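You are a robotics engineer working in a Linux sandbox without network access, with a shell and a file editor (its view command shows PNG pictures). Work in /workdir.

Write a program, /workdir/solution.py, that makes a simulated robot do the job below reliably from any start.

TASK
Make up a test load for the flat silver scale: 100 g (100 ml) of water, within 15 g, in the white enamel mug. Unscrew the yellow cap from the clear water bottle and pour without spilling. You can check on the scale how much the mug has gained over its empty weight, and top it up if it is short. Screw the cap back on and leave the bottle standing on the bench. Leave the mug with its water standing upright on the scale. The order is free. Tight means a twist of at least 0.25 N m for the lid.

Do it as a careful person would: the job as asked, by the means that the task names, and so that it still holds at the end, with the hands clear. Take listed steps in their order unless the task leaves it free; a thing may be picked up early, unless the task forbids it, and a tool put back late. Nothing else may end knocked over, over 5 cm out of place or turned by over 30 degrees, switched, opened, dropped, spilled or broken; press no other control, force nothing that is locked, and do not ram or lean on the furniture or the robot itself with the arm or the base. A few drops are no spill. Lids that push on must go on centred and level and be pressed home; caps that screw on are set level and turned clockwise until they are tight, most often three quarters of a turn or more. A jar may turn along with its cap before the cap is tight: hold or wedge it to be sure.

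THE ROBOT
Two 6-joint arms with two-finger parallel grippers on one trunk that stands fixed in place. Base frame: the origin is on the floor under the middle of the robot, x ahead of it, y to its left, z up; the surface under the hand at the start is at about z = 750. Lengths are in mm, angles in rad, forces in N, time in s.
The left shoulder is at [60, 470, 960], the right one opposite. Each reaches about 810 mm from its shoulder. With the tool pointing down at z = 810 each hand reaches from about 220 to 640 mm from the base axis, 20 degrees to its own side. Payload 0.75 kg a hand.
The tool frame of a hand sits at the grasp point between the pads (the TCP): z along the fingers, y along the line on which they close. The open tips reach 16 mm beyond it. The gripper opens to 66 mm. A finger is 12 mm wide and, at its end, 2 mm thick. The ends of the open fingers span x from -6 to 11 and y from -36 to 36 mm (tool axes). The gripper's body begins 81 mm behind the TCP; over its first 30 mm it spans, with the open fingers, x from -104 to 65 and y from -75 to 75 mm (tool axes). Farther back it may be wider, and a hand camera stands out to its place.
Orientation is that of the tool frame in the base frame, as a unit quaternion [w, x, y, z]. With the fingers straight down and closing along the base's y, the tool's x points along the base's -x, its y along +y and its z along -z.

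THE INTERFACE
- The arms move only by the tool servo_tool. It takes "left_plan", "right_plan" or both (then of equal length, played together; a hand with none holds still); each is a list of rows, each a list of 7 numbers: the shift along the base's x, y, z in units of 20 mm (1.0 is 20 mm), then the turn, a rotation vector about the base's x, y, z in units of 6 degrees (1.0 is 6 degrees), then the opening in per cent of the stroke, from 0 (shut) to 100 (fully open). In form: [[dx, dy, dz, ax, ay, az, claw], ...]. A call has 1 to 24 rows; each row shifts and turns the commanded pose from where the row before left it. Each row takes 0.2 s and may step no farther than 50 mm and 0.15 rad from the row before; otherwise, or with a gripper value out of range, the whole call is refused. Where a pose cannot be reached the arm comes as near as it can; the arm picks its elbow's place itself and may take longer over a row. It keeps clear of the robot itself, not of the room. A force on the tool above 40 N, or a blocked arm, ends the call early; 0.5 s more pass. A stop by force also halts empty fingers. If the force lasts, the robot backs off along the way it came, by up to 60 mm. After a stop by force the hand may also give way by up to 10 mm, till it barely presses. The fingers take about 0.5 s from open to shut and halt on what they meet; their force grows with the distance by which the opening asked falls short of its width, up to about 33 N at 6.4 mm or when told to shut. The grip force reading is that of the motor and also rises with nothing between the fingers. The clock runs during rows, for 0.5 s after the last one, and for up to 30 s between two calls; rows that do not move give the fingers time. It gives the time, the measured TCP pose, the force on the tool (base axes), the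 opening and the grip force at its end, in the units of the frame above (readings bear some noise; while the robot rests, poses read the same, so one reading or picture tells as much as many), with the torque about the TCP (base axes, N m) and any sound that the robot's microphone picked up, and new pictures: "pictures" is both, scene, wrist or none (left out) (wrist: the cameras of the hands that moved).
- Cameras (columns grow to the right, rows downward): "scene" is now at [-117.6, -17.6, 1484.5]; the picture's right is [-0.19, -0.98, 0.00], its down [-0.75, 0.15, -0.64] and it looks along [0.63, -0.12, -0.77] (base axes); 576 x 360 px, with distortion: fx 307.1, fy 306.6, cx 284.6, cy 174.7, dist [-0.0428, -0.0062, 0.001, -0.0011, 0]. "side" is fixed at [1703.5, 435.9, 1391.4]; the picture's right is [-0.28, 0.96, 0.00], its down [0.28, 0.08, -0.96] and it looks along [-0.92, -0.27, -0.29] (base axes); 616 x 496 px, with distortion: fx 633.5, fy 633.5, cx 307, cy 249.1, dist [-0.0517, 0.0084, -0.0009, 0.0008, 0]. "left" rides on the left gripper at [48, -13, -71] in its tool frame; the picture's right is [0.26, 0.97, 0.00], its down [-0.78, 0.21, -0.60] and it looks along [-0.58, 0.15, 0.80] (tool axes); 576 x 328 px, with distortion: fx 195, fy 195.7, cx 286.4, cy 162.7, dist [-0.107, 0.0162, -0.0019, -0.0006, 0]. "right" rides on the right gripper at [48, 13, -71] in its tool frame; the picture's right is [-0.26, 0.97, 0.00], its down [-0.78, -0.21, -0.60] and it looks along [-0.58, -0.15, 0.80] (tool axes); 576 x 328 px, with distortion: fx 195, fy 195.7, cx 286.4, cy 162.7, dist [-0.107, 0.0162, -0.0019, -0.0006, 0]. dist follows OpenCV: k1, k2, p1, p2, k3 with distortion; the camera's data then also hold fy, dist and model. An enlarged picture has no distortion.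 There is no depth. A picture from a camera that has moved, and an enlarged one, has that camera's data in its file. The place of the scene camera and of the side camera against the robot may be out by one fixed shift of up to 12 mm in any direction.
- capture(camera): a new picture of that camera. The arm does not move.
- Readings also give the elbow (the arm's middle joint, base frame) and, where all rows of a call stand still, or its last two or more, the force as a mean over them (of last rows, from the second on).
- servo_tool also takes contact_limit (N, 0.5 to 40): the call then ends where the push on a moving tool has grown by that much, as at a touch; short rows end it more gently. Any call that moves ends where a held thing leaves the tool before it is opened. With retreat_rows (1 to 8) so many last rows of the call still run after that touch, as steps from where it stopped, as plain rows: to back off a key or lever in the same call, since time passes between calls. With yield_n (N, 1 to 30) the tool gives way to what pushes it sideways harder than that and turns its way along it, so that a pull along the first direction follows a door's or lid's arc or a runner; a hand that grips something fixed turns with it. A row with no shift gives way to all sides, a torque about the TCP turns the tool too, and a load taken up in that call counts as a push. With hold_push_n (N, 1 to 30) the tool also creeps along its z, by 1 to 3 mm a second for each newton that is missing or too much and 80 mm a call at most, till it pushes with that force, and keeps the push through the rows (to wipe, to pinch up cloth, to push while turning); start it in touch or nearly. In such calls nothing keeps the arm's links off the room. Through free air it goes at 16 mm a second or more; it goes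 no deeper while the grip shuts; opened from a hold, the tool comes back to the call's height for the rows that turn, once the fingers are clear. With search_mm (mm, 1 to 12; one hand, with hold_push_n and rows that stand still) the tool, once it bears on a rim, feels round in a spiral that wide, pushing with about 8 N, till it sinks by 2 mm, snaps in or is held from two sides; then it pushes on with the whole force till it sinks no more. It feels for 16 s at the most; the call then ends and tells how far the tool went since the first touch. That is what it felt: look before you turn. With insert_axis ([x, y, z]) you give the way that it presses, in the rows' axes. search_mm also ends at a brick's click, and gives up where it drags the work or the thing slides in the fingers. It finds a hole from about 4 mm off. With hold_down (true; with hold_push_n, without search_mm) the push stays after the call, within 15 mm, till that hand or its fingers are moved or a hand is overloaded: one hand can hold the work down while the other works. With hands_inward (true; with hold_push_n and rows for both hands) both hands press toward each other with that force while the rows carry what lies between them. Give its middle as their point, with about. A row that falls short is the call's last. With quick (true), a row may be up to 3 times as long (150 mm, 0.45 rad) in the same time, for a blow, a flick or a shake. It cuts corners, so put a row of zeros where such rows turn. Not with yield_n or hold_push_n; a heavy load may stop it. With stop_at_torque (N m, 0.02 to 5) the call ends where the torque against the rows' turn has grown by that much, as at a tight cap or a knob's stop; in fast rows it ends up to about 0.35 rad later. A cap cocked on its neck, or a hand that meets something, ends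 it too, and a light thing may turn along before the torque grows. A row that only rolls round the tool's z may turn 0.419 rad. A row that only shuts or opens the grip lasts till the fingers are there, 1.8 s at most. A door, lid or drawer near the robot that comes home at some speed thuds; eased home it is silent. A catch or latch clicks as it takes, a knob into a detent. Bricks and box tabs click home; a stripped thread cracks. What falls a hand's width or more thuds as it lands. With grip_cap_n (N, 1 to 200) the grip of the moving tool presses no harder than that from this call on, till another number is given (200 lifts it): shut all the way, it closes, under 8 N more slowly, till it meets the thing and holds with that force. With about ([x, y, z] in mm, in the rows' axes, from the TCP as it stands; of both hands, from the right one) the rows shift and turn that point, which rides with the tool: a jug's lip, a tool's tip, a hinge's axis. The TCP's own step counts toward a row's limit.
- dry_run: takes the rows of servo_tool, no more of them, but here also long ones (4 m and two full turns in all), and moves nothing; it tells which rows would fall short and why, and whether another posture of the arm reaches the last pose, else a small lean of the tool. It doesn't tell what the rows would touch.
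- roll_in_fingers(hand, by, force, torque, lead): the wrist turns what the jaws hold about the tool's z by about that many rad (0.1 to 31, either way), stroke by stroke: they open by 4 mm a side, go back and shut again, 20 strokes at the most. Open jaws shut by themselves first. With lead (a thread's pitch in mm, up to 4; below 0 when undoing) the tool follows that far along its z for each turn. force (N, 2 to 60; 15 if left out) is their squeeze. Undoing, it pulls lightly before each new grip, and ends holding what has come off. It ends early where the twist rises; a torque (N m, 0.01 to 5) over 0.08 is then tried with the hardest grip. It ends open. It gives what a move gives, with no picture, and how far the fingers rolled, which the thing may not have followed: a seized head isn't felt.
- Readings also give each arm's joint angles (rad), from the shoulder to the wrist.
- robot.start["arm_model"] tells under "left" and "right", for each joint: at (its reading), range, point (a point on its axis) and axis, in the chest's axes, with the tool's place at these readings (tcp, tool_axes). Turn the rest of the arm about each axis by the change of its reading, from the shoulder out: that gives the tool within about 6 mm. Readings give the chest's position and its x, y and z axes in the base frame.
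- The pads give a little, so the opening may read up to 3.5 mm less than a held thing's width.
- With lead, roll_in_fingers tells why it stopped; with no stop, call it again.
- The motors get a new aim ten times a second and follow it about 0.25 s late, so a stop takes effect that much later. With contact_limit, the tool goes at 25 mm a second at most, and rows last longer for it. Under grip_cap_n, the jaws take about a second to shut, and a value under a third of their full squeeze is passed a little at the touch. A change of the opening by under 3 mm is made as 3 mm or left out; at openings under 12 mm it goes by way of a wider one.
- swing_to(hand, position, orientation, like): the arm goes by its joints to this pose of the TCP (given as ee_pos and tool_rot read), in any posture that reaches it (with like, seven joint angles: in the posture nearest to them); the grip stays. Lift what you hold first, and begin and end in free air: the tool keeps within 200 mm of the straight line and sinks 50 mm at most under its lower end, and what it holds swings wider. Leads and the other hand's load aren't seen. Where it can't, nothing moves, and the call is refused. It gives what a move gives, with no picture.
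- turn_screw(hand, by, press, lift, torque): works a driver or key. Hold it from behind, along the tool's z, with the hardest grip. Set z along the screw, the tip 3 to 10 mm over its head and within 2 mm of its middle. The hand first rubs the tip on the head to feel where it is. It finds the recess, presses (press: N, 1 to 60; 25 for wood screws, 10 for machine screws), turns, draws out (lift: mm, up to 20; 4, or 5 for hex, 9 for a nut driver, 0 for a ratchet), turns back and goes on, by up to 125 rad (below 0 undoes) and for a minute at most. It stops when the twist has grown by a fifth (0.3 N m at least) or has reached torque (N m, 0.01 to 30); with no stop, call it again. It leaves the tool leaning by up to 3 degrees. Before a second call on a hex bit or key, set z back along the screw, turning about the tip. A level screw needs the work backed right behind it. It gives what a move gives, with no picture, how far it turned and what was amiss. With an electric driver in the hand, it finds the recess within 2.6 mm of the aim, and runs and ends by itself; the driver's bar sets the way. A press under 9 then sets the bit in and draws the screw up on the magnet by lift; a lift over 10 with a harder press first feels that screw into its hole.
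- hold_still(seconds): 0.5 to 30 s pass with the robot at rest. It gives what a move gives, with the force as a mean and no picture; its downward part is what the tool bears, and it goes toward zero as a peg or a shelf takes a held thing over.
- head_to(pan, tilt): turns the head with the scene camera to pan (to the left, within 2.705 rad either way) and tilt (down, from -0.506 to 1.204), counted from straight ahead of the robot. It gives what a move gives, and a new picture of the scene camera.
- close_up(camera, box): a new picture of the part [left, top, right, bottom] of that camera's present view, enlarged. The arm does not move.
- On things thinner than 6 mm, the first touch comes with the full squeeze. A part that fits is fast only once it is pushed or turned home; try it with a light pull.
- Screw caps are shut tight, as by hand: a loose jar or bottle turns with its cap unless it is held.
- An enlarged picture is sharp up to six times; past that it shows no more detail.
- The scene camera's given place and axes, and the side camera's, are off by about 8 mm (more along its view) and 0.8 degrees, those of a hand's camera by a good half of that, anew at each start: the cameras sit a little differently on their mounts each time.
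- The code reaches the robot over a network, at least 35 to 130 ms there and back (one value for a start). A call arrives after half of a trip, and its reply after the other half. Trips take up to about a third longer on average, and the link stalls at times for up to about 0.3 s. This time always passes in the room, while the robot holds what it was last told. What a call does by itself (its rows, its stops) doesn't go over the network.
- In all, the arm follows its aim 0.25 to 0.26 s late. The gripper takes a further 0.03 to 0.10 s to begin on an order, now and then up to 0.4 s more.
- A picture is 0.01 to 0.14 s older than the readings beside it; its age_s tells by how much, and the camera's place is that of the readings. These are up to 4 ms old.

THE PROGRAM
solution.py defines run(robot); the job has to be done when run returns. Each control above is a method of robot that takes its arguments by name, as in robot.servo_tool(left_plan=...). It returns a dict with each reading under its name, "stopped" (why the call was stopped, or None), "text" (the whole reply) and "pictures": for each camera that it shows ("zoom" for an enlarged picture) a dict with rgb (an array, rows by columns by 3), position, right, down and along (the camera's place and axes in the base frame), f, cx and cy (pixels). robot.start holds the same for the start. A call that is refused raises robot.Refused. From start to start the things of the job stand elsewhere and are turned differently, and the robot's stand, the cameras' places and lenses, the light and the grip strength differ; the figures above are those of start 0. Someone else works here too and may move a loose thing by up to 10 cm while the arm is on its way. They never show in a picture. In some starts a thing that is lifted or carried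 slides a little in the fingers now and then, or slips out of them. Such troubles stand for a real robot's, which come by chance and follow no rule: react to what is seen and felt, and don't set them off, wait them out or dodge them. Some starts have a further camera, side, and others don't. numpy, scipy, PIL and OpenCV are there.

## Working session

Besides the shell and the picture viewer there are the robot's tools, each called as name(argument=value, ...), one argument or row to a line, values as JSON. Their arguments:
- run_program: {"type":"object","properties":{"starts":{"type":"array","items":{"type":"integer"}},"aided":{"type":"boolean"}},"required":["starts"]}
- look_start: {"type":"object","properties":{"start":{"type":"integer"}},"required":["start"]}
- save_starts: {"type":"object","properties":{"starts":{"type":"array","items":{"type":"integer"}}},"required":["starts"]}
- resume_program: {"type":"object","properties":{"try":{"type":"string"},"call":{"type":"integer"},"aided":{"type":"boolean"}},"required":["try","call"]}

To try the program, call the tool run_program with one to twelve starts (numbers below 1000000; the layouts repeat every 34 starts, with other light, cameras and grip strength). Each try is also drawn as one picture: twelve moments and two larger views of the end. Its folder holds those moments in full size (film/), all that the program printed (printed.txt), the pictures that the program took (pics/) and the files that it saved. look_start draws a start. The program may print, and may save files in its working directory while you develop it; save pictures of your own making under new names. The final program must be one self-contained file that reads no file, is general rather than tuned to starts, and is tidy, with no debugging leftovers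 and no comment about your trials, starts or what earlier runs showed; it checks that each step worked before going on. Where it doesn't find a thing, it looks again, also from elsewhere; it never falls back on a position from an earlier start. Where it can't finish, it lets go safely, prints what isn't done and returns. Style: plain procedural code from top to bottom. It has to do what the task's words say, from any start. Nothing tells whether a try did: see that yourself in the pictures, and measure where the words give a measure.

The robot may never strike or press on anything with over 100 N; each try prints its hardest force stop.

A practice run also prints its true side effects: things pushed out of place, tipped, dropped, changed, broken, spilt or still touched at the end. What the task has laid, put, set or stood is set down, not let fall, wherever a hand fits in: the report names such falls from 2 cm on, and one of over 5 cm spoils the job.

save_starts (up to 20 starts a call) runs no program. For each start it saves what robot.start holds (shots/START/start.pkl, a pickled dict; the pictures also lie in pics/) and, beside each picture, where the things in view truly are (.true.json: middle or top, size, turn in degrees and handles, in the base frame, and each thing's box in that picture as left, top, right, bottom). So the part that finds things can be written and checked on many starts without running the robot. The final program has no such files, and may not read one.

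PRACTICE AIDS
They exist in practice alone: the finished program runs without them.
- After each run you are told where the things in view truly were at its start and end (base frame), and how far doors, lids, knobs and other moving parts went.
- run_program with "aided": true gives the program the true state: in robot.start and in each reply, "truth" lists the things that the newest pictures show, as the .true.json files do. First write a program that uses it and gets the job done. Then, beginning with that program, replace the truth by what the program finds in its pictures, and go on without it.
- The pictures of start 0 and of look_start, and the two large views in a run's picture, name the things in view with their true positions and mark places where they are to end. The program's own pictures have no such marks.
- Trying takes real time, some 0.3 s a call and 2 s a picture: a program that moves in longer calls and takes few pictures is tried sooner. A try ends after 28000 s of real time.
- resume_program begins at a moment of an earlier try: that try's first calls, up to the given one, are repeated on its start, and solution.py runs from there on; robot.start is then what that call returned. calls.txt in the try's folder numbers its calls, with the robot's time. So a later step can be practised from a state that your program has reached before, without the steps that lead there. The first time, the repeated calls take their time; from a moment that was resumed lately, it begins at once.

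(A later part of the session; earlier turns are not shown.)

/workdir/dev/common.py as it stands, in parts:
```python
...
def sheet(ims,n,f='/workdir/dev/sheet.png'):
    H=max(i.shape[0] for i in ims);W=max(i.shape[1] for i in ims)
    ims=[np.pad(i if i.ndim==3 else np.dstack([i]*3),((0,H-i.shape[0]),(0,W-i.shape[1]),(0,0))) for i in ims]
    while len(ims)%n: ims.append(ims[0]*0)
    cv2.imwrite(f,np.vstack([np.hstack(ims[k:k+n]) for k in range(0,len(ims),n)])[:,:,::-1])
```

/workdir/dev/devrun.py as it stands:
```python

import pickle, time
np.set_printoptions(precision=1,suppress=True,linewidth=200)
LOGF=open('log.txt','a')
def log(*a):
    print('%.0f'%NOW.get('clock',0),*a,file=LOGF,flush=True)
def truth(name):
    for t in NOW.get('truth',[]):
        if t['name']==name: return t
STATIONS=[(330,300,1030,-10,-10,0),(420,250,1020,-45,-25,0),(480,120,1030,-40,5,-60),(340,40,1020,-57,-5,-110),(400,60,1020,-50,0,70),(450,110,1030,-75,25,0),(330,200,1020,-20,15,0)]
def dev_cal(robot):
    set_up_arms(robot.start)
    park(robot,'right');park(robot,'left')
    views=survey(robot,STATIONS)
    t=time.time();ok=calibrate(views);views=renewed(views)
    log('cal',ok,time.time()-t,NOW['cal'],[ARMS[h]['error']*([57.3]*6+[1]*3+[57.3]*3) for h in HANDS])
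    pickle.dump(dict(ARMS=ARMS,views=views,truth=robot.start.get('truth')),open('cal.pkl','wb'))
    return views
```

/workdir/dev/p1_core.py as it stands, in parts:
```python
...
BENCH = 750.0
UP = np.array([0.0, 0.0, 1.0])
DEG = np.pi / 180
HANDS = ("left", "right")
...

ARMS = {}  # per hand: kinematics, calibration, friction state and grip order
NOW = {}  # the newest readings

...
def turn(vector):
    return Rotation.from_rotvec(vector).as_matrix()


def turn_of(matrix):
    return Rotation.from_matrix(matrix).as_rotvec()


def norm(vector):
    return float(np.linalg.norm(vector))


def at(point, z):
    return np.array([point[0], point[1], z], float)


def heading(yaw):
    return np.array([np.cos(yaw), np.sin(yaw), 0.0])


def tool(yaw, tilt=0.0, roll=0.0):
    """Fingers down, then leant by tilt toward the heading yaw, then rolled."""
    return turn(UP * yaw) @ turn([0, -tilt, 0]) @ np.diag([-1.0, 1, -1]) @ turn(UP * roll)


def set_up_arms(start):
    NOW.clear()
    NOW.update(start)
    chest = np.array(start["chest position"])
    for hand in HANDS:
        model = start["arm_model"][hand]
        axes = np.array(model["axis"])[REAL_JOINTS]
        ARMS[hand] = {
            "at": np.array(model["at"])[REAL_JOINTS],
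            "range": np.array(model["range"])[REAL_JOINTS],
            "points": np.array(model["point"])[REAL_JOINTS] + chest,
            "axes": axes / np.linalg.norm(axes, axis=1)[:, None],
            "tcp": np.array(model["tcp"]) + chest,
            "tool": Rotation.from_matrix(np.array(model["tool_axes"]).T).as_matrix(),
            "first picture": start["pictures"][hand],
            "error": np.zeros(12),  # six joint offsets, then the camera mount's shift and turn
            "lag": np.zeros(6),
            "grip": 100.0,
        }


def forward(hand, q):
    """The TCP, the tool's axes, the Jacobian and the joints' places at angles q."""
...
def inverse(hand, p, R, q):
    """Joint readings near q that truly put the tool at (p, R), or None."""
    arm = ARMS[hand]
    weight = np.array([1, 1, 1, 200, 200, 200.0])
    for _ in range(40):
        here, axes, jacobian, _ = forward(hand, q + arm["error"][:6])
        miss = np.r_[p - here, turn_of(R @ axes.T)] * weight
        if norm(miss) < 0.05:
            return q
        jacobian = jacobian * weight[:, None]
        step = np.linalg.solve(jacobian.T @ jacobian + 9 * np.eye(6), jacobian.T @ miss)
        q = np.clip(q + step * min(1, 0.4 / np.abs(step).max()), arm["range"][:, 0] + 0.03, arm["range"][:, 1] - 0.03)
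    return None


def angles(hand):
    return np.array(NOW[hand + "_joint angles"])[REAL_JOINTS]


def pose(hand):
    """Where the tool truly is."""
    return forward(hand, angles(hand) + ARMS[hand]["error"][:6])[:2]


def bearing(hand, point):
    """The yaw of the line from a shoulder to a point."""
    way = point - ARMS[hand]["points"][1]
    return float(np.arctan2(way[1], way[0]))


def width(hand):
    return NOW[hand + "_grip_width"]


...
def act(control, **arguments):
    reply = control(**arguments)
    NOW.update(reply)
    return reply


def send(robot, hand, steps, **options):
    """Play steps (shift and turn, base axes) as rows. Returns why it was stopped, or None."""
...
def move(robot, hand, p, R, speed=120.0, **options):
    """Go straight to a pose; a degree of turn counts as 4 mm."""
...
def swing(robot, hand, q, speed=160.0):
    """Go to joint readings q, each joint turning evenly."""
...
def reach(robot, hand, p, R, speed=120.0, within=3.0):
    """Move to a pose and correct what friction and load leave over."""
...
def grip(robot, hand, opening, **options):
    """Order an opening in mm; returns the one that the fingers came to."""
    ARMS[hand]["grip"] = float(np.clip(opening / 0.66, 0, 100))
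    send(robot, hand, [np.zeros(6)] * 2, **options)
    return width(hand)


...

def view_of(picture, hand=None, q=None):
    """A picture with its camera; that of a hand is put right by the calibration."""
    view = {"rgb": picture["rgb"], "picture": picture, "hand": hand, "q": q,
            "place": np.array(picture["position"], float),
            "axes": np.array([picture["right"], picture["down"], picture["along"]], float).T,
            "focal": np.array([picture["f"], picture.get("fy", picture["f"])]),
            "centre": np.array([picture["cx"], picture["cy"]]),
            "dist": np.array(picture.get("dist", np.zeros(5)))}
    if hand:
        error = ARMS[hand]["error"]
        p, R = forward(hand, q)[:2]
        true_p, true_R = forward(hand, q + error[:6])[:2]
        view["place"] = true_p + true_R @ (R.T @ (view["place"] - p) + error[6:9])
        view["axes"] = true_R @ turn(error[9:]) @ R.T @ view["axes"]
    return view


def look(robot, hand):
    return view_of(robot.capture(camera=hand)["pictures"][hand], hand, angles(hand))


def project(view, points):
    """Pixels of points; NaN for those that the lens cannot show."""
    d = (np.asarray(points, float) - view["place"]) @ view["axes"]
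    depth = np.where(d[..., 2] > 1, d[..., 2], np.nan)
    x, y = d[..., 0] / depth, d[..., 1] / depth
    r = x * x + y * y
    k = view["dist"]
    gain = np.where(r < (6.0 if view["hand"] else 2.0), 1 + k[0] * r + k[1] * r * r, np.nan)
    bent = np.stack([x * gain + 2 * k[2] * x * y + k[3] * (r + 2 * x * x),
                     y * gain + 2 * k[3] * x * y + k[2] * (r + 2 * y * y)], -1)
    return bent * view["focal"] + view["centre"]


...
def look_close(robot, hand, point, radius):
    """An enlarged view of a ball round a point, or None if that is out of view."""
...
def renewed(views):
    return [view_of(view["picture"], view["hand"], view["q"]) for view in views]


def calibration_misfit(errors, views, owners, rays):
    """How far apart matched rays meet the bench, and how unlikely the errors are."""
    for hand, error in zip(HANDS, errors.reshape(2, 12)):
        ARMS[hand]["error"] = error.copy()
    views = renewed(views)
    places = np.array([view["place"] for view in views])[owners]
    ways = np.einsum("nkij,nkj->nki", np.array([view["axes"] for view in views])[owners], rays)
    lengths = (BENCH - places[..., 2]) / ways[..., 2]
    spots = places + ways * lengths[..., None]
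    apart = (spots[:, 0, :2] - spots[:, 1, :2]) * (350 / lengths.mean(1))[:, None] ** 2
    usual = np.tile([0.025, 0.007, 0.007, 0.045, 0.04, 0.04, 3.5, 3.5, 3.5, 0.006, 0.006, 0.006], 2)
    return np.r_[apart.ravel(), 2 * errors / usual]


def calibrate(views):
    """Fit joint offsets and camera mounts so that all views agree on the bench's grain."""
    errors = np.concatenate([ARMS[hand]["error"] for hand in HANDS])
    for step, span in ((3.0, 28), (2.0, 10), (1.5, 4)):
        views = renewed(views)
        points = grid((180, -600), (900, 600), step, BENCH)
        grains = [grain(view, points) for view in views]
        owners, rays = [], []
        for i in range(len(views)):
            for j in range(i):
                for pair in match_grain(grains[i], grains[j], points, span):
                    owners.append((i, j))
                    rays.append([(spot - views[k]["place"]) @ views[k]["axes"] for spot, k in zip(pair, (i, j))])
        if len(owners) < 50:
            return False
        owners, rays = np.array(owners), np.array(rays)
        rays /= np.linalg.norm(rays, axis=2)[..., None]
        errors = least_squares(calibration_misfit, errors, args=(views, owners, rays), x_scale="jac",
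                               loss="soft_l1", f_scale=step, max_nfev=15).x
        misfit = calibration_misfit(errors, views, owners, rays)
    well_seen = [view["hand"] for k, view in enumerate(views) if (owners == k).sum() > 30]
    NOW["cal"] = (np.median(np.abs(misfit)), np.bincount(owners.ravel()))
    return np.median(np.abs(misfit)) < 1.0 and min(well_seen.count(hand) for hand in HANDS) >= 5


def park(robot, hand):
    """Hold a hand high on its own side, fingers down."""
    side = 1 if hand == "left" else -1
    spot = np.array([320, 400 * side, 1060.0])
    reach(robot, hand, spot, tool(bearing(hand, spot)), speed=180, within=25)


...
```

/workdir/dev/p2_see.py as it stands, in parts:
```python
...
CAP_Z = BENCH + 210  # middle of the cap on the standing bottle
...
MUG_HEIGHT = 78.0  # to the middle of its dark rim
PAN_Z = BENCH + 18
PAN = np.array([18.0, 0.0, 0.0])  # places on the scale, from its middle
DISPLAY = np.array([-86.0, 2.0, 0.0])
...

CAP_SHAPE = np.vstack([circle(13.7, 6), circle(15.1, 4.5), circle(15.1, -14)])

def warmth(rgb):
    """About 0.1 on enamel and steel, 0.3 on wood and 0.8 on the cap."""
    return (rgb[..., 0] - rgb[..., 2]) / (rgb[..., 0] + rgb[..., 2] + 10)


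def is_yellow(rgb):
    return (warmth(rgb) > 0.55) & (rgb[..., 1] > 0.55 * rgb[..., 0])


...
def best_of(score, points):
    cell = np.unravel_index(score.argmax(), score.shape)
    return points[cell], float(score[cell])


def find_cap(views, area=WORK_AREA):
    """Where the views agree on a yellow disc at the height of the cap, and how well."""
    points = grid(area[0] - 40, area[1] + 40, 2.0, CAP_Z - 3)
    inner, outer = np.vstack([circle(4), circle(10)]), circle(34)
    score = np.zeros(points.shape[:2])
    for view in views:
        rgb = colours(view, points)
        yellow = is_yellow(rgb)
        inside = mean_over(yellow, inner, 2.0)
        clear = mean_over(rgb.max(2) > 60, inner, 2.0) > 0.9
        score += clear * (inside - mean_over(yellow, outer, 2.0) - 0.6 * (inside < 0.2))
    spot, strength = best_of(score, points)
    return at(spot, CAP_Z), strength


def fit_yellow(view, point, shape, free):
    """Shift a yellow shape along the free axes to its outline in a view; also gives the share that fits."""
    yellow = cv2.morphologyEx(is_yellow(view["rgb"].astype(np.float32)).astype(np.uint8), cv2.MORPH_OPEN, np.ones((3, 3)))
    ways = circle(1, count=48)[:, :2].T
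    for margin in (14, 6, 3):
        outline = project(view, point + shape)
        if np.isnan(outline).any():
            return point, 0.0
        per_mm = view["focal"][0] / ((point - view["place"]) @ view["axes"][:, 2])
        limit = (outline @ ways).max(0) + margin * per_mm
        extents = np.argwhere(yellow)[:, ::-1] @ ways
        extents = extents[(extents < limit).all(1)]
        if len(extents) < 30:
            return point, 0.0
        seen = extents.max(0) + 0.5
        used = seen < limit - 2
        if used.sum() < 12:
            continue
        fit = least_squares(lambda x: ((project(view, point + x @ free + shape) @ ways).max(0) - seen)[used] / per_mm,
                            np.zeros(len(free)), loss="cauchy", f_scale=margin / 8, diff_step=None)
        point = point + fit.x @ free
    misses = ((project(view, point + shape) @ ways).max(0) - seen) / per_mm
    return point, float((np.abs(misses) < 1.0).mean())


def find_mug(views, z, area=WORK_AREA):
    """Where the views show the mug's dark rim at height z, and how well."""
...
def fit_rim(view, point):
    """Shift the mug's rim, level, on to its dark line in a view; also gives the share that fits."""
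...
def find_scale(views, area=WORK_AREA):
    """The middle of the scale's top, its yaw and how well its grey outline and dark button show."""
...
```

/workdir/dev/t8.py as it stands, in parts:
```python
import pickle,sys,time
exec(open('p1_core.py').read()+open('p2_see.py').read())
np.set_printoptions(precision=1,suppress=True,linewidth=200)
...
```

```bash
cd /workdir/dev; python3 - <<'E'
s=open('p1_core.py').read()
def rep(a,b):
    global s
    assert a in s,a
    s=s.replace(a,b)
rep('''ARMS = {}  # per hand: kinematics, calibration, friction state and grip order
''','''ARMS = {}  # per hand: kinematics, friction state and grip order
ERRORS = {}  # per camera: its mount's shift and turn, and before them a hand's six joint offsets
''')
rep('''            "error": np.zeros(12),  # six joint offsets, then the camera mount's shift and turn
''','')
rep('''    chest = np.array''','''    ERRORS.update(left=np.zeros(12), right=np.zeros(12), scene=np.zeros(6))
    chest = np.array''')
rep('q + arm["error"][:6]','q + ERRORS[hand][:6]')
rep('ARMS[hand]["error"][:6]','ERRORS[hand][:6]')
rep('''def view_of(picture, hand=None, q=None):
    """A picture with its camera; that of a hand is put right by the calibration."""
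    view = {"rgb": picture["rgb"], "picture": picture, "hand": hand, "q": q,''','''def view_of(picture, camera, q):
    """A picture with its camera, put right by the calibration; q are a hand's joint readings."""
    view = {"rgb": picture["rgb"], "picture": picture, "camera": camera, "q": q,''')
rep('''    if hand:
        error = ARMS[hand]["error"]
        p, R = forward(hand, q)[:2]
        true_p, true_R = forward(hand, q + error[:6])[:2]
        view["place"] = true_p + true_R @ (R.T @ (view["place"] - p) + error[6:9])
        view["axes"] = true_R @ turn(error[9:]) @ R.T @ view["axes"]
    return view
''','''    error = ERRORS[camera]
    p, R = true_p, true_R = np.zeros(3), np.eye(3)
    if camera in HANDS:
        p, R = forward(camera, q)[:2]
        true_p, true_R = forward(camera, q + error[:6])[:2]
    view["place"] = true_p + true_R @ (R.T @ (view["place"] - p) + error[-6:-3])
    view["axes"] = true_R @ turn(error[-3:]) @ R.T @ view["axes"]
    return view
''')
rep('''def look(robot, hand):
    return view_of(robot.capture(camera=hand)["pictures"][hand], hand, angles(hand))''','''def look(robot, camera):
    picture = robot.capture(camera=camera)["pictures"][camera]
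    return view_of(picture, camera, angles(camera) if camera in HANDS else None)''')
rep('(6.0 if view["hand"] else 2.0)','(6.0 if view["camera"] in HANDS else 2.0)')
rep('view["picture"], view["hand"], view["q"]','view["picture"], view["camera"], view["q"]')
rep('''    for hand, error in zip(HANDS, errors.reshape(2, 12)):
        ARMS[hand]["error"] = error.copy()
''','''    ERRORS.update(zip(("left", "right", "scene"), np.split(errors.copy(), [12, 24])))
''')
rep('''    usual = np.tile([0.025, 0.007, 0.007, 0.045, 0.04, 0.04, 3.5, 3.5, 3.5, 0.006, 0.006, 0.006], 2)
''','''    usual = [0.025, 0.007, 0.007, 0.045, 0.04, 0.04, 4, 4, 4, 0.006, 0.006, 0.006] * 2 + [8] * 3 + [0.01] * 3
''')
rep('''np.concatenate([ARMS[hand]["error"] for hand in HANDS])''','''np.r_[ERRORS["left"], ERRORS["right"], ERRORS["scene"]]''')
rep('[view["hand"] for k','[view["camera"] for k')
rep('''        park(robot, hand)
    return views''','''        park(robot, hand)
    return views + [look(robot, "scene")]''')
open('p1_core.py','w').write(s)
s=open('p2_see.py').read()
rep('(warmth(rgb) > 0.55) & (rgb[..., 1] > 0.55 * rgb[..., 0])','(warmth(rgb) > 0.47) & (rgb[..., 1] > 0.5 * rgb[..., 0])')
rep('About 0.1 on enamel and steel, 0.3 on wood and 0.8 on the cap','Under 0.1 on enamel and steel, about 0.25 on wood and 0.7 on the cap')
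rep('''    spot, strength = best_of(score, points)
    return at(spot, CAP_Z), strength
''','''    best = (None, 0.0)
    for _ in range(6):
        spot = at(best_of(score, points)[0], CAP_Z)
        score[np.linalg.norm(points - spot, axis=2) < 35] = -9
        fits = [fit_yellow(view, spot, CAP_SHAPE, LEVEL) for view in views]
        fits = [(point, share - 0.5) for point, share in fits if share > 0.5 and norm(point - spot) < 12]
        strength = sum(share for _, share in fits)
        if strength > best[1]:
            best = (sum(point * share for point, share in fits) / strength, strength)
    return best
''')
rep('''CAP_SHAPE = ''','''LEVEL = np.eye(3)[:2]
CAP_SHAPE = ''')
rep(', diff_step=None','')
open('p2_see.py','w').write(s)
s=open('devrun.py').read()
rep("ARMS[h]['error']","ERRORS[h]");rep("ARMS=ARMS,","ARMS=ARMS,ERRORS=ERRORS,")
rep("(330,200,1020,-20,15,0)]","(250,300,1140,-45,-20,0)]")
s+='''
def save(name,**k): pickle.dump(dict(ARMS=ARMS,ERRORS=ERRORS,**k),open(name+'.pkl','wb'))
def load(robot,f):
    K=pickle.load(open('/workdir/runs/'+f+'.pkl','rb'));ARMS.update(K['ARMS']);ERRORS.update(K['ERRORS']);NOW.update(robot.start);return K
def tr(robot,*names,cam='scene'):
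    T={t['name']:t for t in robot.capture(camera=cam).get('truth',[])}
    log('TRUTH',*[(n,{k:v for k,v in T[n].items() if k not in('name','size','foot_top_z','handles','box')}) for n in names if n in T])
def st(h,tag=''):
    p,R=pose(h);log(tag,h,p,'z',R[:,2]*57.3,'y',R[:,1]*57.3,'w',width(h),NOW[h+'_grip_force'],NOW[h+'_wrist_force'],NOW[h+'_ft_torque'])
'''
open('devrun.py','w').write(s)
E
cat > exp2.py <<'E'
def run(robot):
    views=dev_cal(robot)
    cap,s=find_cap(views);log('cap',cap,s)
    mug,s=find_mug(views,BENCH+MUG_HEIGHT);log('mug',mug,s)
    scale,yaw,s=find_scale(views);log('scale',scale,yaw,s)
    # mug
    b=bearing('left',mug);R=tool(b);off=-R[:,1]*41
    grip(robot,'left',50)
    reach(robot,'left',mug+off+UP*70,R)
    mug,s=fit_rim(look_close(robot,'left',mug,75),mug);log(mug,s)
    reach(robot,'left',mug+off-UP*14,R,speed=60,within=2);st('left','at mug')
    grip(robot,'left',0);st('left','gripped');look(robot,'left')
    reach(robot,'left',mug+off+UP*36,R,speed=60);st('left','lifted');tr(robot,'enamel mug');look(robot,'left')
    pan=scale+PAN;R2=tool(bearing('left',pan));tgt=at(pan,PAN_Z+MUG_HEIGHT-14)-R2[:,1]*41
    reach(robot,'left',tgt+UP*30,R2);tr(robot,'enamel mug')
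    move(robot,'left',tgt-UP*2,R2,speed=40);st('left','set');tr(robot,'enamel mug')
    grip(robot,'left',50);reach(robot,'left',tgt+UP*90,R2,within=10);tr(robot,'enamel mug')
    look_close(robot,'left',scale+DISPLAY,50)
    # cap
    Rr=tool(bearing('right',cap))
    reach(robot,'right',cap+UP*50,Rr,within=2)
    cap,s=fit_yellow(look_close(robot,'right',cap,35),cap,CAP_SHAPE,LEVEL);log(cap,s)
    reach(robot,'right',cap+UP*12,Rr,speed=50,within=1.5);st('right','at cap');look(robot,'right')
    # left to side
    b=bearing('left',cap);Rl=tool(b,90*DEG);g=at(cap,BENCH+98)+heading(b)*4
    pre=g-heading(b)*100
    grip(robot,'left',66)
    q0=np.array([-b,0,1.2,0,-0.6,0]);q=inverse('left',pre+UP*130,Rl,q0);log('q',q/DEG,angles('left')/DEG)
    save('s1',cap=cap,scale=scale)
    swing(robot,'left',q);st('left','swung');log(angles('left')/DEG)
    reach(robot,'left',pre,Rl,within=1.5);st('left','pre');log(pre);v=look(robot,'left')
    z=look_close(robot,'left',cap,35);log('left sees cap',fit_yellow(z,cap,CAP_SHAPE,np.eye(3)))
    reach(robot,'left',g-heading(b)*50,Rl,within=1.0,speed=50);st('left','near');look(robot,'left')
    move(robot,'left',g,Rl,speed=30);st('left','in');log(g);look(robot,'left');tr(robot,'water bottle','lid')
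    log(fit_yellow(look_close(robot,'right',cap,35),cap,CAP_SHAPE,LEVEL))
    grip(robot,'left',0);st('left','gripped');tr(robot,'water bottle','lid')
    cap,s=fit_yellow(look_close(robot,'right',cap,35),cap,CAP_SHAPE,LEVEL);log(cap,s)
    reach(robot,'right',cap+UP*9,Rr,speed=50,within=1.0);st('right','at cap')
    grip(robot,'right',0);st('right','gripped');tr(robot,'water bottle','lid',cam='side');look(robot,'right')
    save('s2',cap=cap,scale=scale)
E
cat p1_core.py p2_see.py devrun.py exp2.py > ../solution.py
```

```text
(no output)
```

run_program(
  starts=[0],
  aided=true,
)

```text
start 0: the program ran to its end; ended at 146 s after 107 calls; force stops 0; side effects: bottle is still touched; bottle/cap is still touched; picture: runs/007_start0/film.png
truly, at the start (base frame, mm): water bottle middle [396.0, -175.0, 856.0], turned -65.0 degrees; enamel mug middle [335.0, -19.0, 790.0], turned 63.0 degrees; fruit scale pan top [401.0, 250.0, 768.0], turned -90.0 degrees; lid middle [396.0, -175.0, 960.0], turned -65.0 degrees; fruit scale tare button middle [297.0, 195.0, 769.0], slid to -0.0 (shut 0.0, open 2.0); fruit scale middle [383.0, 250.0, 759.0], turned -90.0 degrees
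truly, at the end (base frame, mm): water bottle middle [396.0, -176.0, 857.0], turned -66.0 degrees; enamel mug middle [399.0, 260.0, 808.0], turned 96.0 degrees; fruit scale pan top [401.0, 250.0, 768.0], turned -90.0 degrees; lid middle [396.0, -177.0, 960.0], turned -66.0 degrees; foam sleeve middle [690.0, -234.0, 758.0], its own corners [[626.0, -210.0, 759.0], [630.0, -268.0, 760.0], [754.0, -259.0, 757.0], [750.0, -201.0, 760.0]], 100% lying open; foam sleeve middle [710.0, -310.0, 770.0], its own corners [[660.0, -356.0, 773.0], [713.0, -378.0, 775.0], [761.0, -264.0, 766.0], [708.0, -241.0, 771.0]], 100% lying open; foam sleeve middle [715.0, -311.0, 757.0], its own corners [[654.0, -279.0, 760.0], [651.0, -337.0, 756.0], [776.0, -342.0, 760.0], [779.0, -284.0, 757.0]], 100% lying open; foam sleeve middle [695.0, -387.0, 758.0], its own corners [[638.0, -348.0, 757.0], [629.0, -405.0, 761.0], [752.0, -426.0, 758.0], [761.0, -368.0, 759.0]], 100% lying open; fruit scale tare button middle [297.0, 195.0, 769.0], slid to -0.0 (shut 0.0, open 2.0); fruit scale middle [383.0, 250.0, 759.0], turned -90.0 degrees; mango stalk middle [820.0, -230.0, 753.0], turned -70.0 degrees; foam sleeve middle [725.0, -458.0, 757.0], its own corners [[665.0, -426.0, 760.0], [661.0, -484.0, 755.0], [785.0, -491.0, 760.0], [789.0, -433.0, 758.0]], 100% lying open
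truly, parts that move: fruit scale tare button slides from 0 (shut) to 2 (open) mm: -0 at the start, -0 to -0 on the way, -0 at the end
```

```bash
cd /workdir; cat runs/007*/log.txt; tail -3 runs/007*/calls.txt
```

```text
56 cal True 11.216404676437378 (np.float64(0.19580817678043888), array([ 568,  676,  727,  459,  622,  679,  967,  529,  789,  634,  410,  662,  739, 1064, 1365])) [array([-1.6,  0.1, -0.5,  1.4,  2.4,  2.5, -1.7, -1.6,  4.5,  0.3, -0.1, -0.1]), array([ 1. ,  0.2, -0.5, -0.4, -2. , -0.8, -3.2, -2.3, -2.3,  0.8, -0. , -0. ])]
56 cap [ 401.1 -168.7  960. ] 1.75
56 mug [331.  -27.5 828. ] 1.689617729877695
56 scale [382. 254. 768.] 0.03490658503988659 4.467761993408203
86 [330.6 -27.2 828. ] 0.6666666666666666
89 at mug left [294.8 -47.1 813. ] z [  0.1  -0.1 -57.3] y [50.4 27.3  0.1] w 50.0 0.1 [-11.0, 24.7, 1.0] [-0.41, -0.09, 0.0]
91 gripped left [295.4 -46.6 813.1] z [  0.2   0.3 -57.3] y [50.5 27.   0.3] w 2.6 32.5 [-4.2, 11.1, 4.4] [0.27, -0.11, 0.01]
94 lifted left [295.6 -46.1 863.9] z [ -0.    0.3 -57.3] y [50.2 27.7  0.1] w 2.2 32.5 [3.7, -9.5, -8.3] [-0.43, 0.04, 0.03]
94 TRUTH ('enamel mug', {'centre': [330.0, -17.0, 837.0], 'yaw': 66.0, 'tilt': 1})
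99 TRUTH ('enamel mug', {'centre': [395.0, 263.0, 832.0], 'yaw': 95.0, 'tilt': 2})
101 set left [379.1 218.2 836. ] z [  0.7   0.  -57.3] y [30.5 48.5  0.4] w 2.6 33.4 [-0.3, -0.5, 17.1] [1.08, 0.67, 0.25]
101 TRUTH ('enamel mug', {'centre': [398.0, 261.0, 808.0], 'yaw': 96.0, 'tilt': 1})
104 TRUTH ('enamel mug', {'centre': [399.0, 260.0, 808.0], 'yaw': 96.0, 'tilt': 0})
109 [ 400.8 -167.5  960. ] 1.0
115 at cap right [ 400.3 -167.2  971.4] z [ -0.1  -0.1 -57.3] y [-37.9  42.9   0. ] w 65.9 0.1 [1.9, -0.2, -5.4] [-0.19, 0.05, 0.06]
116 q [ 63.5  31.7 102.   -1.4 -45.6  -2.5] [39.8 14.2 98.6 -1.4 65.8  3.1]
121 swung left [357.3 -83.6 974.7] z [ 27.  -50.5  -0.1] y [50.5 27.   0.1] w 65.9 0.1 [2.1, -3.0, 6.9] [0.35, 0.23, 0.1]
121 [ 63.3  32.3 101.6  -1.6 -45.8  -2.5]
128 pre left [356.1 -82.5 848.8] z [ 27.1 -50.5   0.1] y [50.5 27.1 -0.1] w 65.9 0.1 [3.6, -8.4, -6.4] [0.01, 0.01, -0.03]
128 [355.6 -82.8 848. ]
128 left sees cap (array([ 407.5, -176.1,  968.4]), 0.6041666666666666)
133 near left [ 379.5 -127.3  848.2] z [ 27.  -50.5   0.1] y [50.5 27.   0. ] w 65.9 0.1 [3.3, -8.5, -4.0] [0.41, 0.21, 0.04]
136 in left [ 402.6 -171.3  846.7] z [ 26.9 -50.6  -0.2] y [50.6 26.9 -0. ] w 65.9 0.0 [-9.4, 21.1, 9.3] [-0.38, -0.24, -0.07]
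136 [ 402.7 -171.   848. ]
136 TRUTH ('water bottle', {'centre': [396.0, -175.0, 856.0], 'yaw': -66.0, 'tilt': 0}) ('lid', {'centre': [396.0, -175.0, 960.0], 'yaw': -66.0, 'tilt': 0})
136 (array([ 401.1, -167.7,  960. ]), 1.0)
138 gripped left [ 404.1 -171.1  846.5] z [ 27.2 -50.4  -0.2] y [50.4 27.2 -0.1] w 57.4 32.9 [-8.8, 19.7, 9.6] [-0.16, -0.2, -0.04]
138 TRUTH ('water bottle', {'centre': [395.0, -176.0, 856.0], 'yaw': -66.0, 'tilt': 0}) ('lid', {'centre': [396.0, -176.0, 960.0], 'yaw': -66.0, 'tilt': 0})
138 [ 400.9 -168.3  960. ] 0.9583333333333334
144 at cap right [ 401.3 -171.   969.1] z [ -0.   -0.3 -57.3] y [-37.8  43.1  -0.2] w 65.9 0.0 [-10.7, -8.7, -4.9] [0.36, -0.27, -0.01]
146 gripped right [ 401.2 -171.   971.2] z [ -0.1  -0.4 -57.3] y [-37.8  43.1  -0.2] w 30.3 32.6 [-7.2, -5.7, 0.1] [-0.03, 0.19, -0.03]
146 TRUTH ('water bottle', {'centre': [396.0, -176.0, 857.0], 'yaw': -66.0, 'tilt': 0}) ('lid', {'centre': [396.0, -177.0, 960.0], 'yaw': -66.0, 'tilt': 0})
105 146.0 s servo_tool
106 146.0 s capture
107 146.1 s capture
```

```bash
cd /workdir/dev; cat > pics.py <<'E'
import sys,glob
from common import *
run=sys.argv[1];fs=sorted(glob.glob(f'/workdir/runs/{run}/pics/*.png'))
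if len(sys.argv)==2: print(' '.join(f.split('/')[-1][:-4] for f in fs)); sys.exit()
ims=[]
for a in sys.argv[2:]:
    f=fs[int(a)] if a[0]=='-' else [f for f in fs if f.split('/')[-1].startswith(a.zfill(3))][0]
    im=cv2.imread(f)[:,:,::-1].copy();k=min(1,340/im.shape[0]);im=cv2.resize(im,None,fx=k,fy=k,interpolation=cv2.INTER_AREA);cv2.putText(im,f.split('/')[-1][:-4],(5,15),0,.5,(255,0,0),1);ims.append(im)
sheet(ims,3 if len(ims)!=4 else 2)
E
python3 pics.py 007_start0
```

```text
000_left 000_right 000_scene 000_side 005_left 007_left 010_left 012_left 016_left 018_left 021_left 024_right 027_right 029_right 032_right 036_right 038_right 041_right 043_scene 051_zoom 057_left 060_scene 061_left 067_scene 069_scene 072_scene 077_zoom 085_right 098_left 099_zoom 104_left 107_left 108_scene 109_zoom 111_scene 112_zoom 123_side 124_right
```

```bash
cd /workdir/dev; python3 pics.py 007_start0 57 77 85 98 99 104 107 123 124
```

```text
(no output)
```

View /workdir/dev/sheet.png

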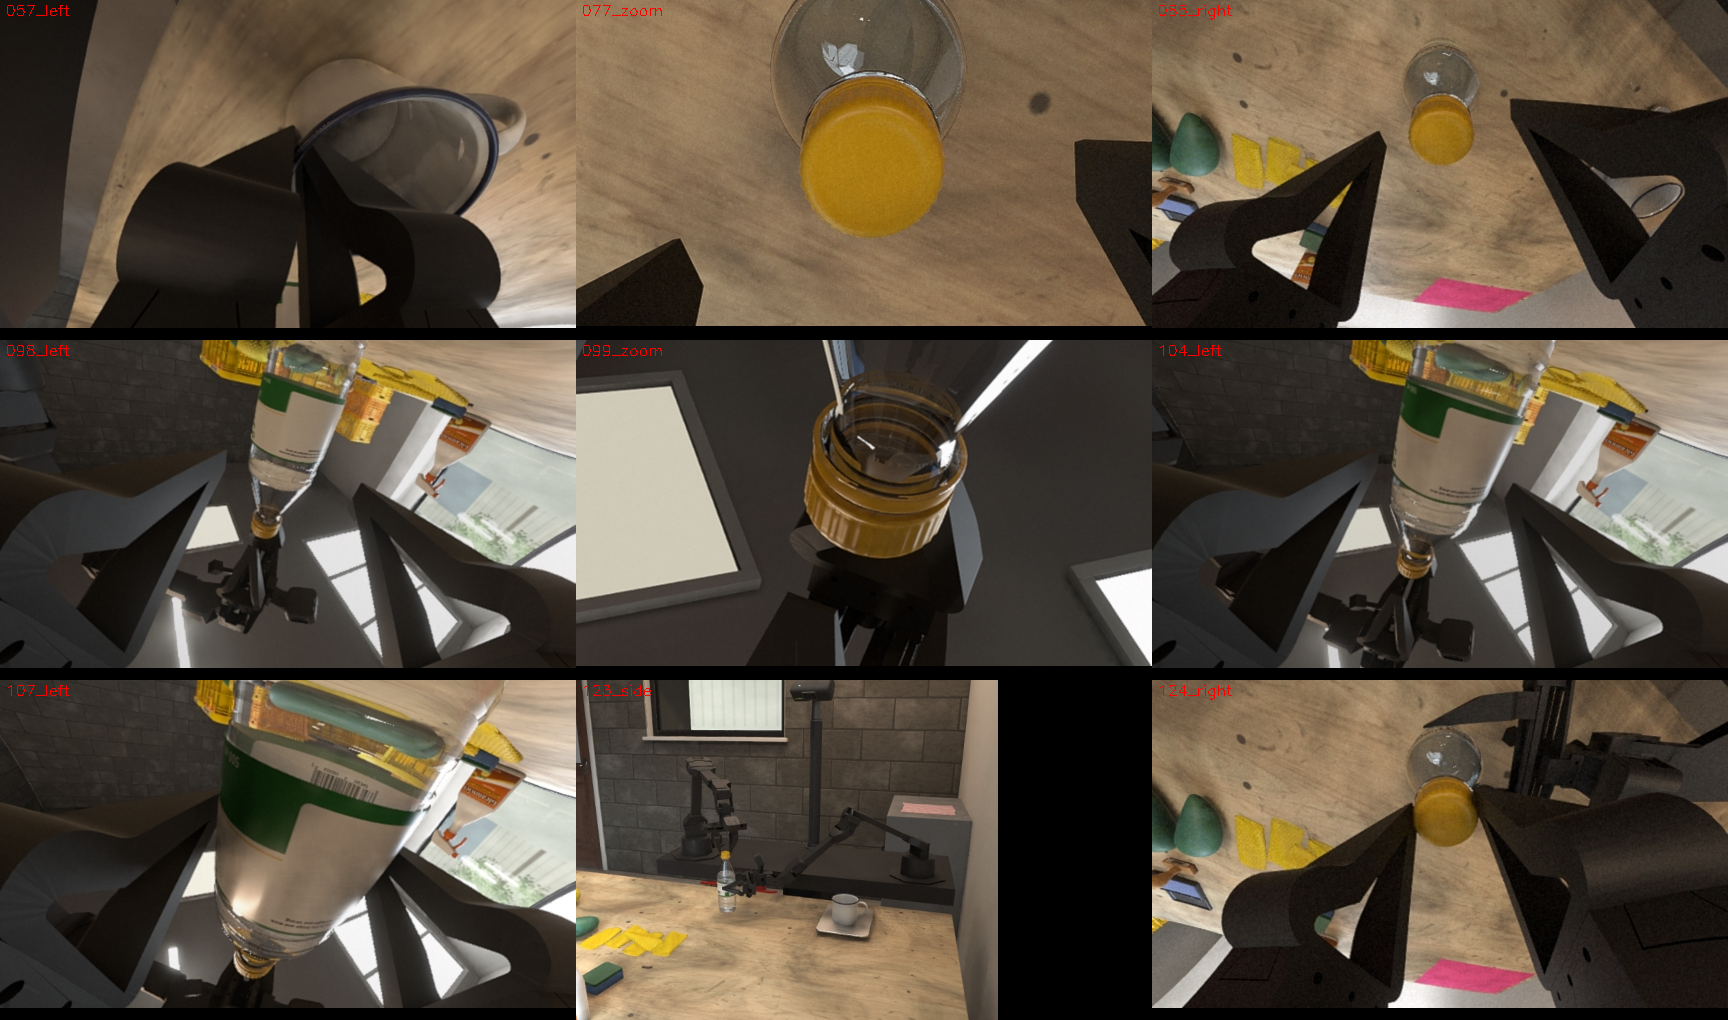

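```bash
cd /workdir/dev; cat > exp3.py <<'E'
def run(robot):
    K=load(robot,'007_start0/s2')
    def roll(a,n=1,dz=0,**k):
        R=pose('right')[1]
        s=send(robot,'right',[np.r_[0,0,dz,turn_of(forward('right',angles('right'))[1]@turn(UP*a*DEG)@forward('right',angles('right'))[1].T)]/n]*n,**k)
        log(s,'j6',angles('right')[5]/DEG);st('right');st('left');tr(robot,'water bottle','lid',cam='right')
    for a in (-10,-10,-40,-45,-45): roll(a,3,dz=-a*3/360)
    for k in range(4):
        r=act(robot.roll_in_fingers,hand='right',by=-2.0,lead=-3.0,force=30);log(r['stopped'],[l for l in r['text'].split('\n') if not l.startswith(('left','right_','right j','chest','head','clock'))])
        log('j6',angles('right')[5]/DEG);st('right');tr(robot,'water bottle','lid',cam='right')
        if width('right')<33:break
    save('s3',cap=K['cap'],scale=K['scale'])
E
cat p1_core.py p2_see.py devrun.py exp3.py > ../solution.py
```

```text
(no output)
```

resume_program(
  try="007_start0",
  call=105,
  aided=true,
)

```text
start 0: the program ran to its end; ended at 181 s after 12 calls; force stops 0; side effects: bottle is still touched; bottle/cap is still touched; picture: runs/008_start0/film.png
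truly, at the start (base frame, mm): water bottle middle [396.0, -175.0, 856.0], turned -65.0 degrees; enamel mug middle [335.0, -19.0, 790.0], turned 63.0 degrees; fruit scale pan top [401.0, 250.0, 768.0], turned -90.0 degrees; lid middle [396.0, -175.0, 960.0], turned -65.0 degrees; fruit scale tare button middle [297.0, 195.0, 769.0], slid to -0.0 (shut 0.0, open 2.0); fruit scale middle [383.0, 250.0, 759.0], turned -90.0 degrees
truly, at the end (base frame, mm): water bottle middle [395.0, -177.0, 857.0], turned -66.0 degrees; enamel mug middle [399.0, 260.0, 808.0], turned 96.0 degrees; fruit scale pan top [401.0, 250.0, 768.0], turned -90.0 degrees; lid middle [396.0, -178.0, 962.0], turned 100.0 degrees; foam sleeve middle [690.0, -234.0, 758.0], its own corners [[626.0, -210.0, 759.0], [630.0, -268.0, 760.0], [754.0, -259.0, 757.0], [750.0, -201.0, 760.0]], 100% lying open; foam sleeve middle [710.0, -310.0, 770.0], its own corners [[660.0, -356.0, 773.0], [713.0, -378.0, 775.0], [761.0, -264.0, 766.0], [708.0, -241.0, 771.0]], 100% lying open; foam sleeve middle [715.0, -311.0, 757.0], its own corners [[654.0, -279.0, 760.0], [651.0, -337.0, 756.0], [776.0, -342.0, 760.0], [779.0, -284.0, 757.0]], 100% lying open; foam sleeve middle [695.0, -387.0, 758.0], its own corners [[638.0, -348.0, 757.0], [629.0, -405.0, 761.0], [752.0, -426.0, 758.0], [761.0, -368.0, 759.0]], 100% lying open; fruit scale tare button middle [297.0, 195.0, 769.0], slid to -0.0 (shut 0.0, open 2.0); fruit scale middle [383.0, 250.0, 759.0], turned -90.0 degrees; mango stalk middle [820.0, -230.0, 753.0], turned -70.0 degrees; foam sleeve middle [725.0, -458.0, 757.0], its own corners [[665.0, -426.0, 760.0], [661.0, -484.0, 755.0], [785.0, -491.0, 760.0], [789.0, -433.0, 758.0]], 100%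 lying open
truly, parts that move: fruit scale tare button slides from 0 (shut) to 2 (open) mm: -0 at the start, -0 to -0 on the way, -0 at the end
```

```bash
cd /workdir; cat runs/008*/log.txt; tail -3 runs/008*/calls.txt
```

```text
147 None j6 -7.276563998161455
147  right [ 400.6 -170.5  970.6] z [ -0.4  -0.3 -57.3] y [-43.4  37.4   0.1] w 30.3 32.3 [-16.1, -11.7, -1.8] [0.15, -0.42, -0.51]
147  left [ 404.9 -171.9  848.1] z [ 27.3 -50.4   0.1] y [50.4 27.3 -0.2] w 57.4 33.4 [-4.0, 9.2, 6.6] [0.16, -0.02, 0.37]
147 TRUTH ('water bottle', {'centre': [396.0, -176.0, 857.0], 'yaw': -66.0, 'tilt': 0}) ('lid', {'centre': [396.0, -177.0, 960.0], 'yaw': -58.0, 'tilt': 0})
148 None j6 -18.105466326134014
148  right [ 401.3 -170.5  971.2] z [ -0.3  -0.2 -57.3] y [-49.7  28.6   0.2] w 30.3 33.0 [-5.5, -2.8, -0.4] [-0.02, -0.18, -0.26]
148  left [ 405.  -171.6  846.6] z [ 27.4 -50.3  -0.1] y [50.3 27.4 -0.3] w 57.4 33.4 [-1.6, 2.7, 4.7] [0.27, 0.04, 0.18]
148 TRUTH ('water bottle', {'centre': [396.0, -176.0, 857.0], 'yaw': -66.0, 'tilt': 0}) ('lid', {'centre': [396.0, -177.0, 960.0], 'yaw': -47.0, 'tilt': 0})
150 None j6 -59.07194867798787
150  right [ 402.  -170.8  971.5] z [ -0.8   0.2 -57.3] y [-56.3 -10.6   0.7] w 30.3 32.8 [-14.7, -11.0, -3.1] [0.3, -0.86, -0.08]
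150  left [ 405.  -171.6  846.6] z [ 27.4 -50.3  -0.1] y [50.3 27.4 -0.4] w 57.4 32.8 [-0.6, 1.6, 5.8] [0.31, 0.16, 0.1]
150 TRUTH ('water bottle', {'centre': [396.0, -177.0, 857.0], 'yaw': -66.0, 'tilt': 0}) ('lid', {'centre': [397.0, -177.0, 961.0], 'yaw': -7.0, 'tilt': 1})
152 None j6 -104.27831871380982
152  right [ 401.6 -171.1  971.5] z [ -1.3   0.3 -57.3] y [-32.4 -47.3   0.5] w 30.3 32.9 [-15.8, -11.6, -1.6] [0.09, -0.62, -0.04]
152  left [ 404.8 -171.7  846.6] z [ 27.3 -50.4  -0.1] y [50.4 27.3 -0.3] w 57.4 32.8 [-1.0, 1.6, 5.2] [0.26, 0.21, 0.09]
152 TRUTH ('water bottle', {'centre': [396.0, -177.0, 857.0], 'yaw': -66.0, 'tilt': 0}) ('lid', {'centre': [397.0, -177.0, 961.0], 'yaw': 39.0, 'tilt': 1})
154 None j6 -149.48468874963177
154  right [ 400.9 -171.4  972.5] z [ -2.    0.1 -57.3] y [ 10.6 -56.3  -0.5] w 30.3 32.8 [-14.7, -10.4, -1.6] [-0.18, -0.72, -0.05]
154  left [ 404.3 -172.2  847.1] z [ 27.3 -50.4   0. ] y [50.4 27.3 -0.2] w 57.4 33.0 [0.0, 0.8, 4.2] [0.37, 0.12, 0.04]
154 TRUTH ('water bottle', {'centre': [396.0, -177.0, 857.0], 'yaw': -66.0, 'tilt': 1}) ('lid', {'centre': [396.0, -178.0, 962.0], 'yaw': 84.0, 'tilt': 1})
181 the arm has no room for the strokes ['fingers rolled: -0.279', 'strokes: 3', 'stopped: the arm has no room for the strokes']
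181 j6 -174.17916971977027
181  right [ 401.2 -172.3  972.5] z [ -1.9  -0.2 -57.3] y [ 33.2 -46.7  -1. ] w 30.7 32.7 [2.9, 2.0, 1.8] [-0.06, 0.24, -0.1]
181 TRUTH ('water bottle', {'centre': [395.0, -177.0, 857.0], 'yaw': -66.0, 'tilt': 1}) ('lid', {'centre': [396.0, -178.0, 962.0], 'yaw': 100.0, 'tilt': 1})
115 154.3 s capture
116 181.2 s roll_in_fingers
117 181.2 s capture
```

```bash
cd /workdir/dev; cat > exp3.py <<'E'
def run(robot):
    K=load(robot,'007_start0/s2')
    def roll(a,n=1,dz=0,**k):
        R=forward('right',angles('right'))[1]
        s=send(robot,'right',[np.r_[0,0,dz,R[:,2]*a*DEG]/n]*n,**k)
        T={t['name']:t for t in robot.capture(camera='right')['truth']}
        log(s,'j6 %.0f'%(angles('right')[5]/DEG),pose('right')[0],NOW['right_wrist_force'],NOW['right_ft_torque'][2],pose('left')[0][2].round(1),*[(T[n]['centre'],T[n]['yaw'],T[n]['tilt']) for n in ('water bottle','lid') if n in T],NOW.get('sound'))
    grip(robot,'right',45)
    roll(300,20)
    grip(robot,'right',0)
    roll(-30,3,dz=8)
    for k in range(9): roll(-30,3,dz=0.5)
    save('s3',cap=K['cap'],scale=K['scale'])
E
cat p1_core.py p2_see.py devrun.py exp3.py > ../solution.py
```

```text
(no output)
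```

resume_program(
  try="008_start0",
  call=115,
  aided=true,
)

```text
start 0: the program ran to its end; ended at 186 s after 25 calls; force stops 0; side effects: bottle is still touched; bottle/cap is still touched; picture: runs/009_start0/film.png
truly, at the start (base frame, mm): water bottle middle [396.0, -175.0, 856.0], turned -65.0 degrees; enamel mug middle [335.0, -19.0, 790.0], turned 63.0 degrees; fruit scale pan top [401.0, 250.0, 768.0], turned -90.0 degrees; lid middle [396.0, -175.0, 960.0], turned -65.0 degrees; fruit scale tare button middle [297.0, 195.0, 769.0], slid to -0.0 (shut 0.0, open 2.0); fruit scale middle [383.0, 250.0, 759.0], turned -90.0 degrees
truly, at the end (base frame, mm): water bottle middle [396.0, -177.0, 857.0], turned -66.0 degrees; enamel mug middle [399.0, 260.0, 808.0], turned 96.0 degrees; fruit scale pan top [401.0, 250.0, 768.0], turned -90.0 degrees; lid middle [391.0, -178.0, 977.0], turned 35.0 degrees; foam sleeve middle [690.0, -234.0, 758.0], its own corners [[626.0, -210.0, 759.0], [630.0, -268.0, 760.0], [754.0, -259.0, 757.0], [750.0, -201.0, 760.0]], 100% lying open; foam sleeve middle [710.0, -310.0, 770.0], its own corners [[660.0, -356.0, 773.0], [713.0, -378.0, 775.0], [761.0, -264.0, 766.0], [708.0, -241.0, 771.0]], 100% lying open; foam sleeve middle [715.0, -311.0, 757.0], its own corners [[654.0, -279.0, 760.0], [651.0, -337.0, 756.0], [776.0, -342.0, 760.0], [779.0, -284.0, 757.0]], 100% lying open; foam sleeve middle [695.0, -387.0, 758.0], its own corners [[638.0, -348.0, 757.0], [629.0, -405.0, 761.0], [752.0, -426.0, 758.0], [761.0, -368.0, 759.0]], 100% lying open; fruit scale tare button middle [297.0, 195.0, 769.0], slid to -0.0 (shut 0.0, open 2.0); mango stalk middle [820.0, -230.0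, 753.0], turned -70.0 degrees; fruit scale middle [383.0, 250.0, 759.0], turned -90.0 degrees; foam sleeve middle [725.0, -458.0, 757.0], its own corners [[665.0, -426.0, 760.0], [661.0, -484.0, 755.0], [785.0, -491.0, 760.0], [789.0, -433.0, 758.0]], 100% lying open
truly, parts that move: fruit scale tare button slides from 0 (shut) to 2 (open) mm: -0 at the start, -0 to -0 on the way, -0 at the end
```

```bash
cd /workdir; cat runs/009*/log.txt; tail -1 runs/009*/calls.txt
```

```text
166 None j6 149 [ 402.5 -168.9  972.1] [8.8, 6.9, 4.1] 0.01 847.5 ([395.0, -177.0, 857.0], -66.0, 1) ([396.0, -178.0, 962.0], 85.0, 1) None
169 None j6 120 [ 400.7 -170.9  972.5] [-16.0, -10.9, -16.1] -0.08 847.5 ([393.0, -178.0, 857.0], -66.0, 1) ([395.0, -179.0, 962.0], 115.0, 1) None
171 None j6 89 [ 400.5 -172.   973. ] [-7.3, -4.6, -8.4] -0.05 847.5 ([394.0, -178.0, 857.0], -66.0, 2) ([396.0, -179.0, 963.0], 145.0, 2) None
173 None j6 59 [ 399.7 -172.2  973.8] [-15.7, -12.3, -12.9] -0.12 847.5 ([395.0, -177.0, 857.0], -66.0, 1) ([397.0, -180.0, 963.0], 176.0, 2) None
174 None j6 28 [ 402.9 -174.6  975.9] [-10.8, -10.3, -7.4] -0.06 847.5 ([397.0, -177.0, 857.0], -66.0, 2) ([400.0, -180.0, 965.0], -154.0, 4) None
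176 None j6 -2 [ 403.3 -175.1  978.6] [-7.0, -6.8, -4.1] -0.05 847.5 ([397.0, -176.0, 857.0], -66.0, 2) ([400.0, -179.0, 968.0], -125.0, 7) None
178 None j6 -32 [ 404.1 -175.9  980.6] [-10.8, -10.1, -5.2] -0.04 847.5 ([397.0, -176.0, 857.0], -66.0, 2) ([399.0, -179.0, 971.0], -95.0, 11) None
180 None j6 -62 [ 402.6 -173.   984.3] [-7.9, -6.1, -2.1] 0.02 847.5 ([396.0, -177.0, 857.0], -66.0, 1) ([396.0, -176.0, 975.0], -65.0, 14) None
182 None j6 -92 [ 401.8 -171.9  984.6] [-16.2, -10.9, -6.4] -0.08 846.7 ([396.0, -177.0, 857.0], -66.0, 1) ([394.0, -175.0, 975.0], -34.0, 15) None
184 None j6 -122 [ 401.  -171.5  985.5] [-17.4, -12.0, -5.9] -0.11 846.7 ([396.0, -177.0, 857.0], -66.0, 1) ([390.0, -175.0, 977.0], 5.0, 16) None
186 None j6 -153 [ 401.5 -171.8  985.8] [-12.7, -9.7, -4.2] -0.07 846.7 ([396.0, -177.0, 857.0], -66.0, 1) ([391.0, -178.0, 977.0], 35.0, 16) None
140 186.1 s capture
```

```bash
cd /workdir/dev; cat > exp4.py <<'E'
def run(robot):
    set_up_arms(robot.start)
    park(robot,'right');park(robot,'left')
    out={}
    for hand,p,R in (('right',np.array([390,-130,1020.]),tool(.8)),('left',np.array([380,-60,1030.]),tool(-1.03,90*DEG))):
        q=inverse(hand,p,R,angles(hand) if hand=='right' else np.array([1.03,0,1.2,0,-.6,0]));swing(robot,hand,q)
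        c=q.copy();rec=[]
        # triangle wave on all joints at once, small steps
        A=np.array([.003,.007,.004,.004,.005,.002])
        for sg in [1]*6+[-1]*10+[1]*10+[0,0]+[-1]*8:
            a,B=forward(hand,c)[:2];c=c+sg*A;b,C=forward(hand,c)[:2]
            send(robot,hand,[np.r_[b-a,turn_of(C@B.T)]]);rec.append(np.r_[c-q,angles(hand)-q])
        out[hand]=np.array(rec)
        if hand=='right':park(robot,hand)
    pickle.dump(out,open('o.pkl','wb'))
E
cat p1_core.py p2_see.py devrun.py exp4.py > ../solution.py
```

```text
(no output)
```

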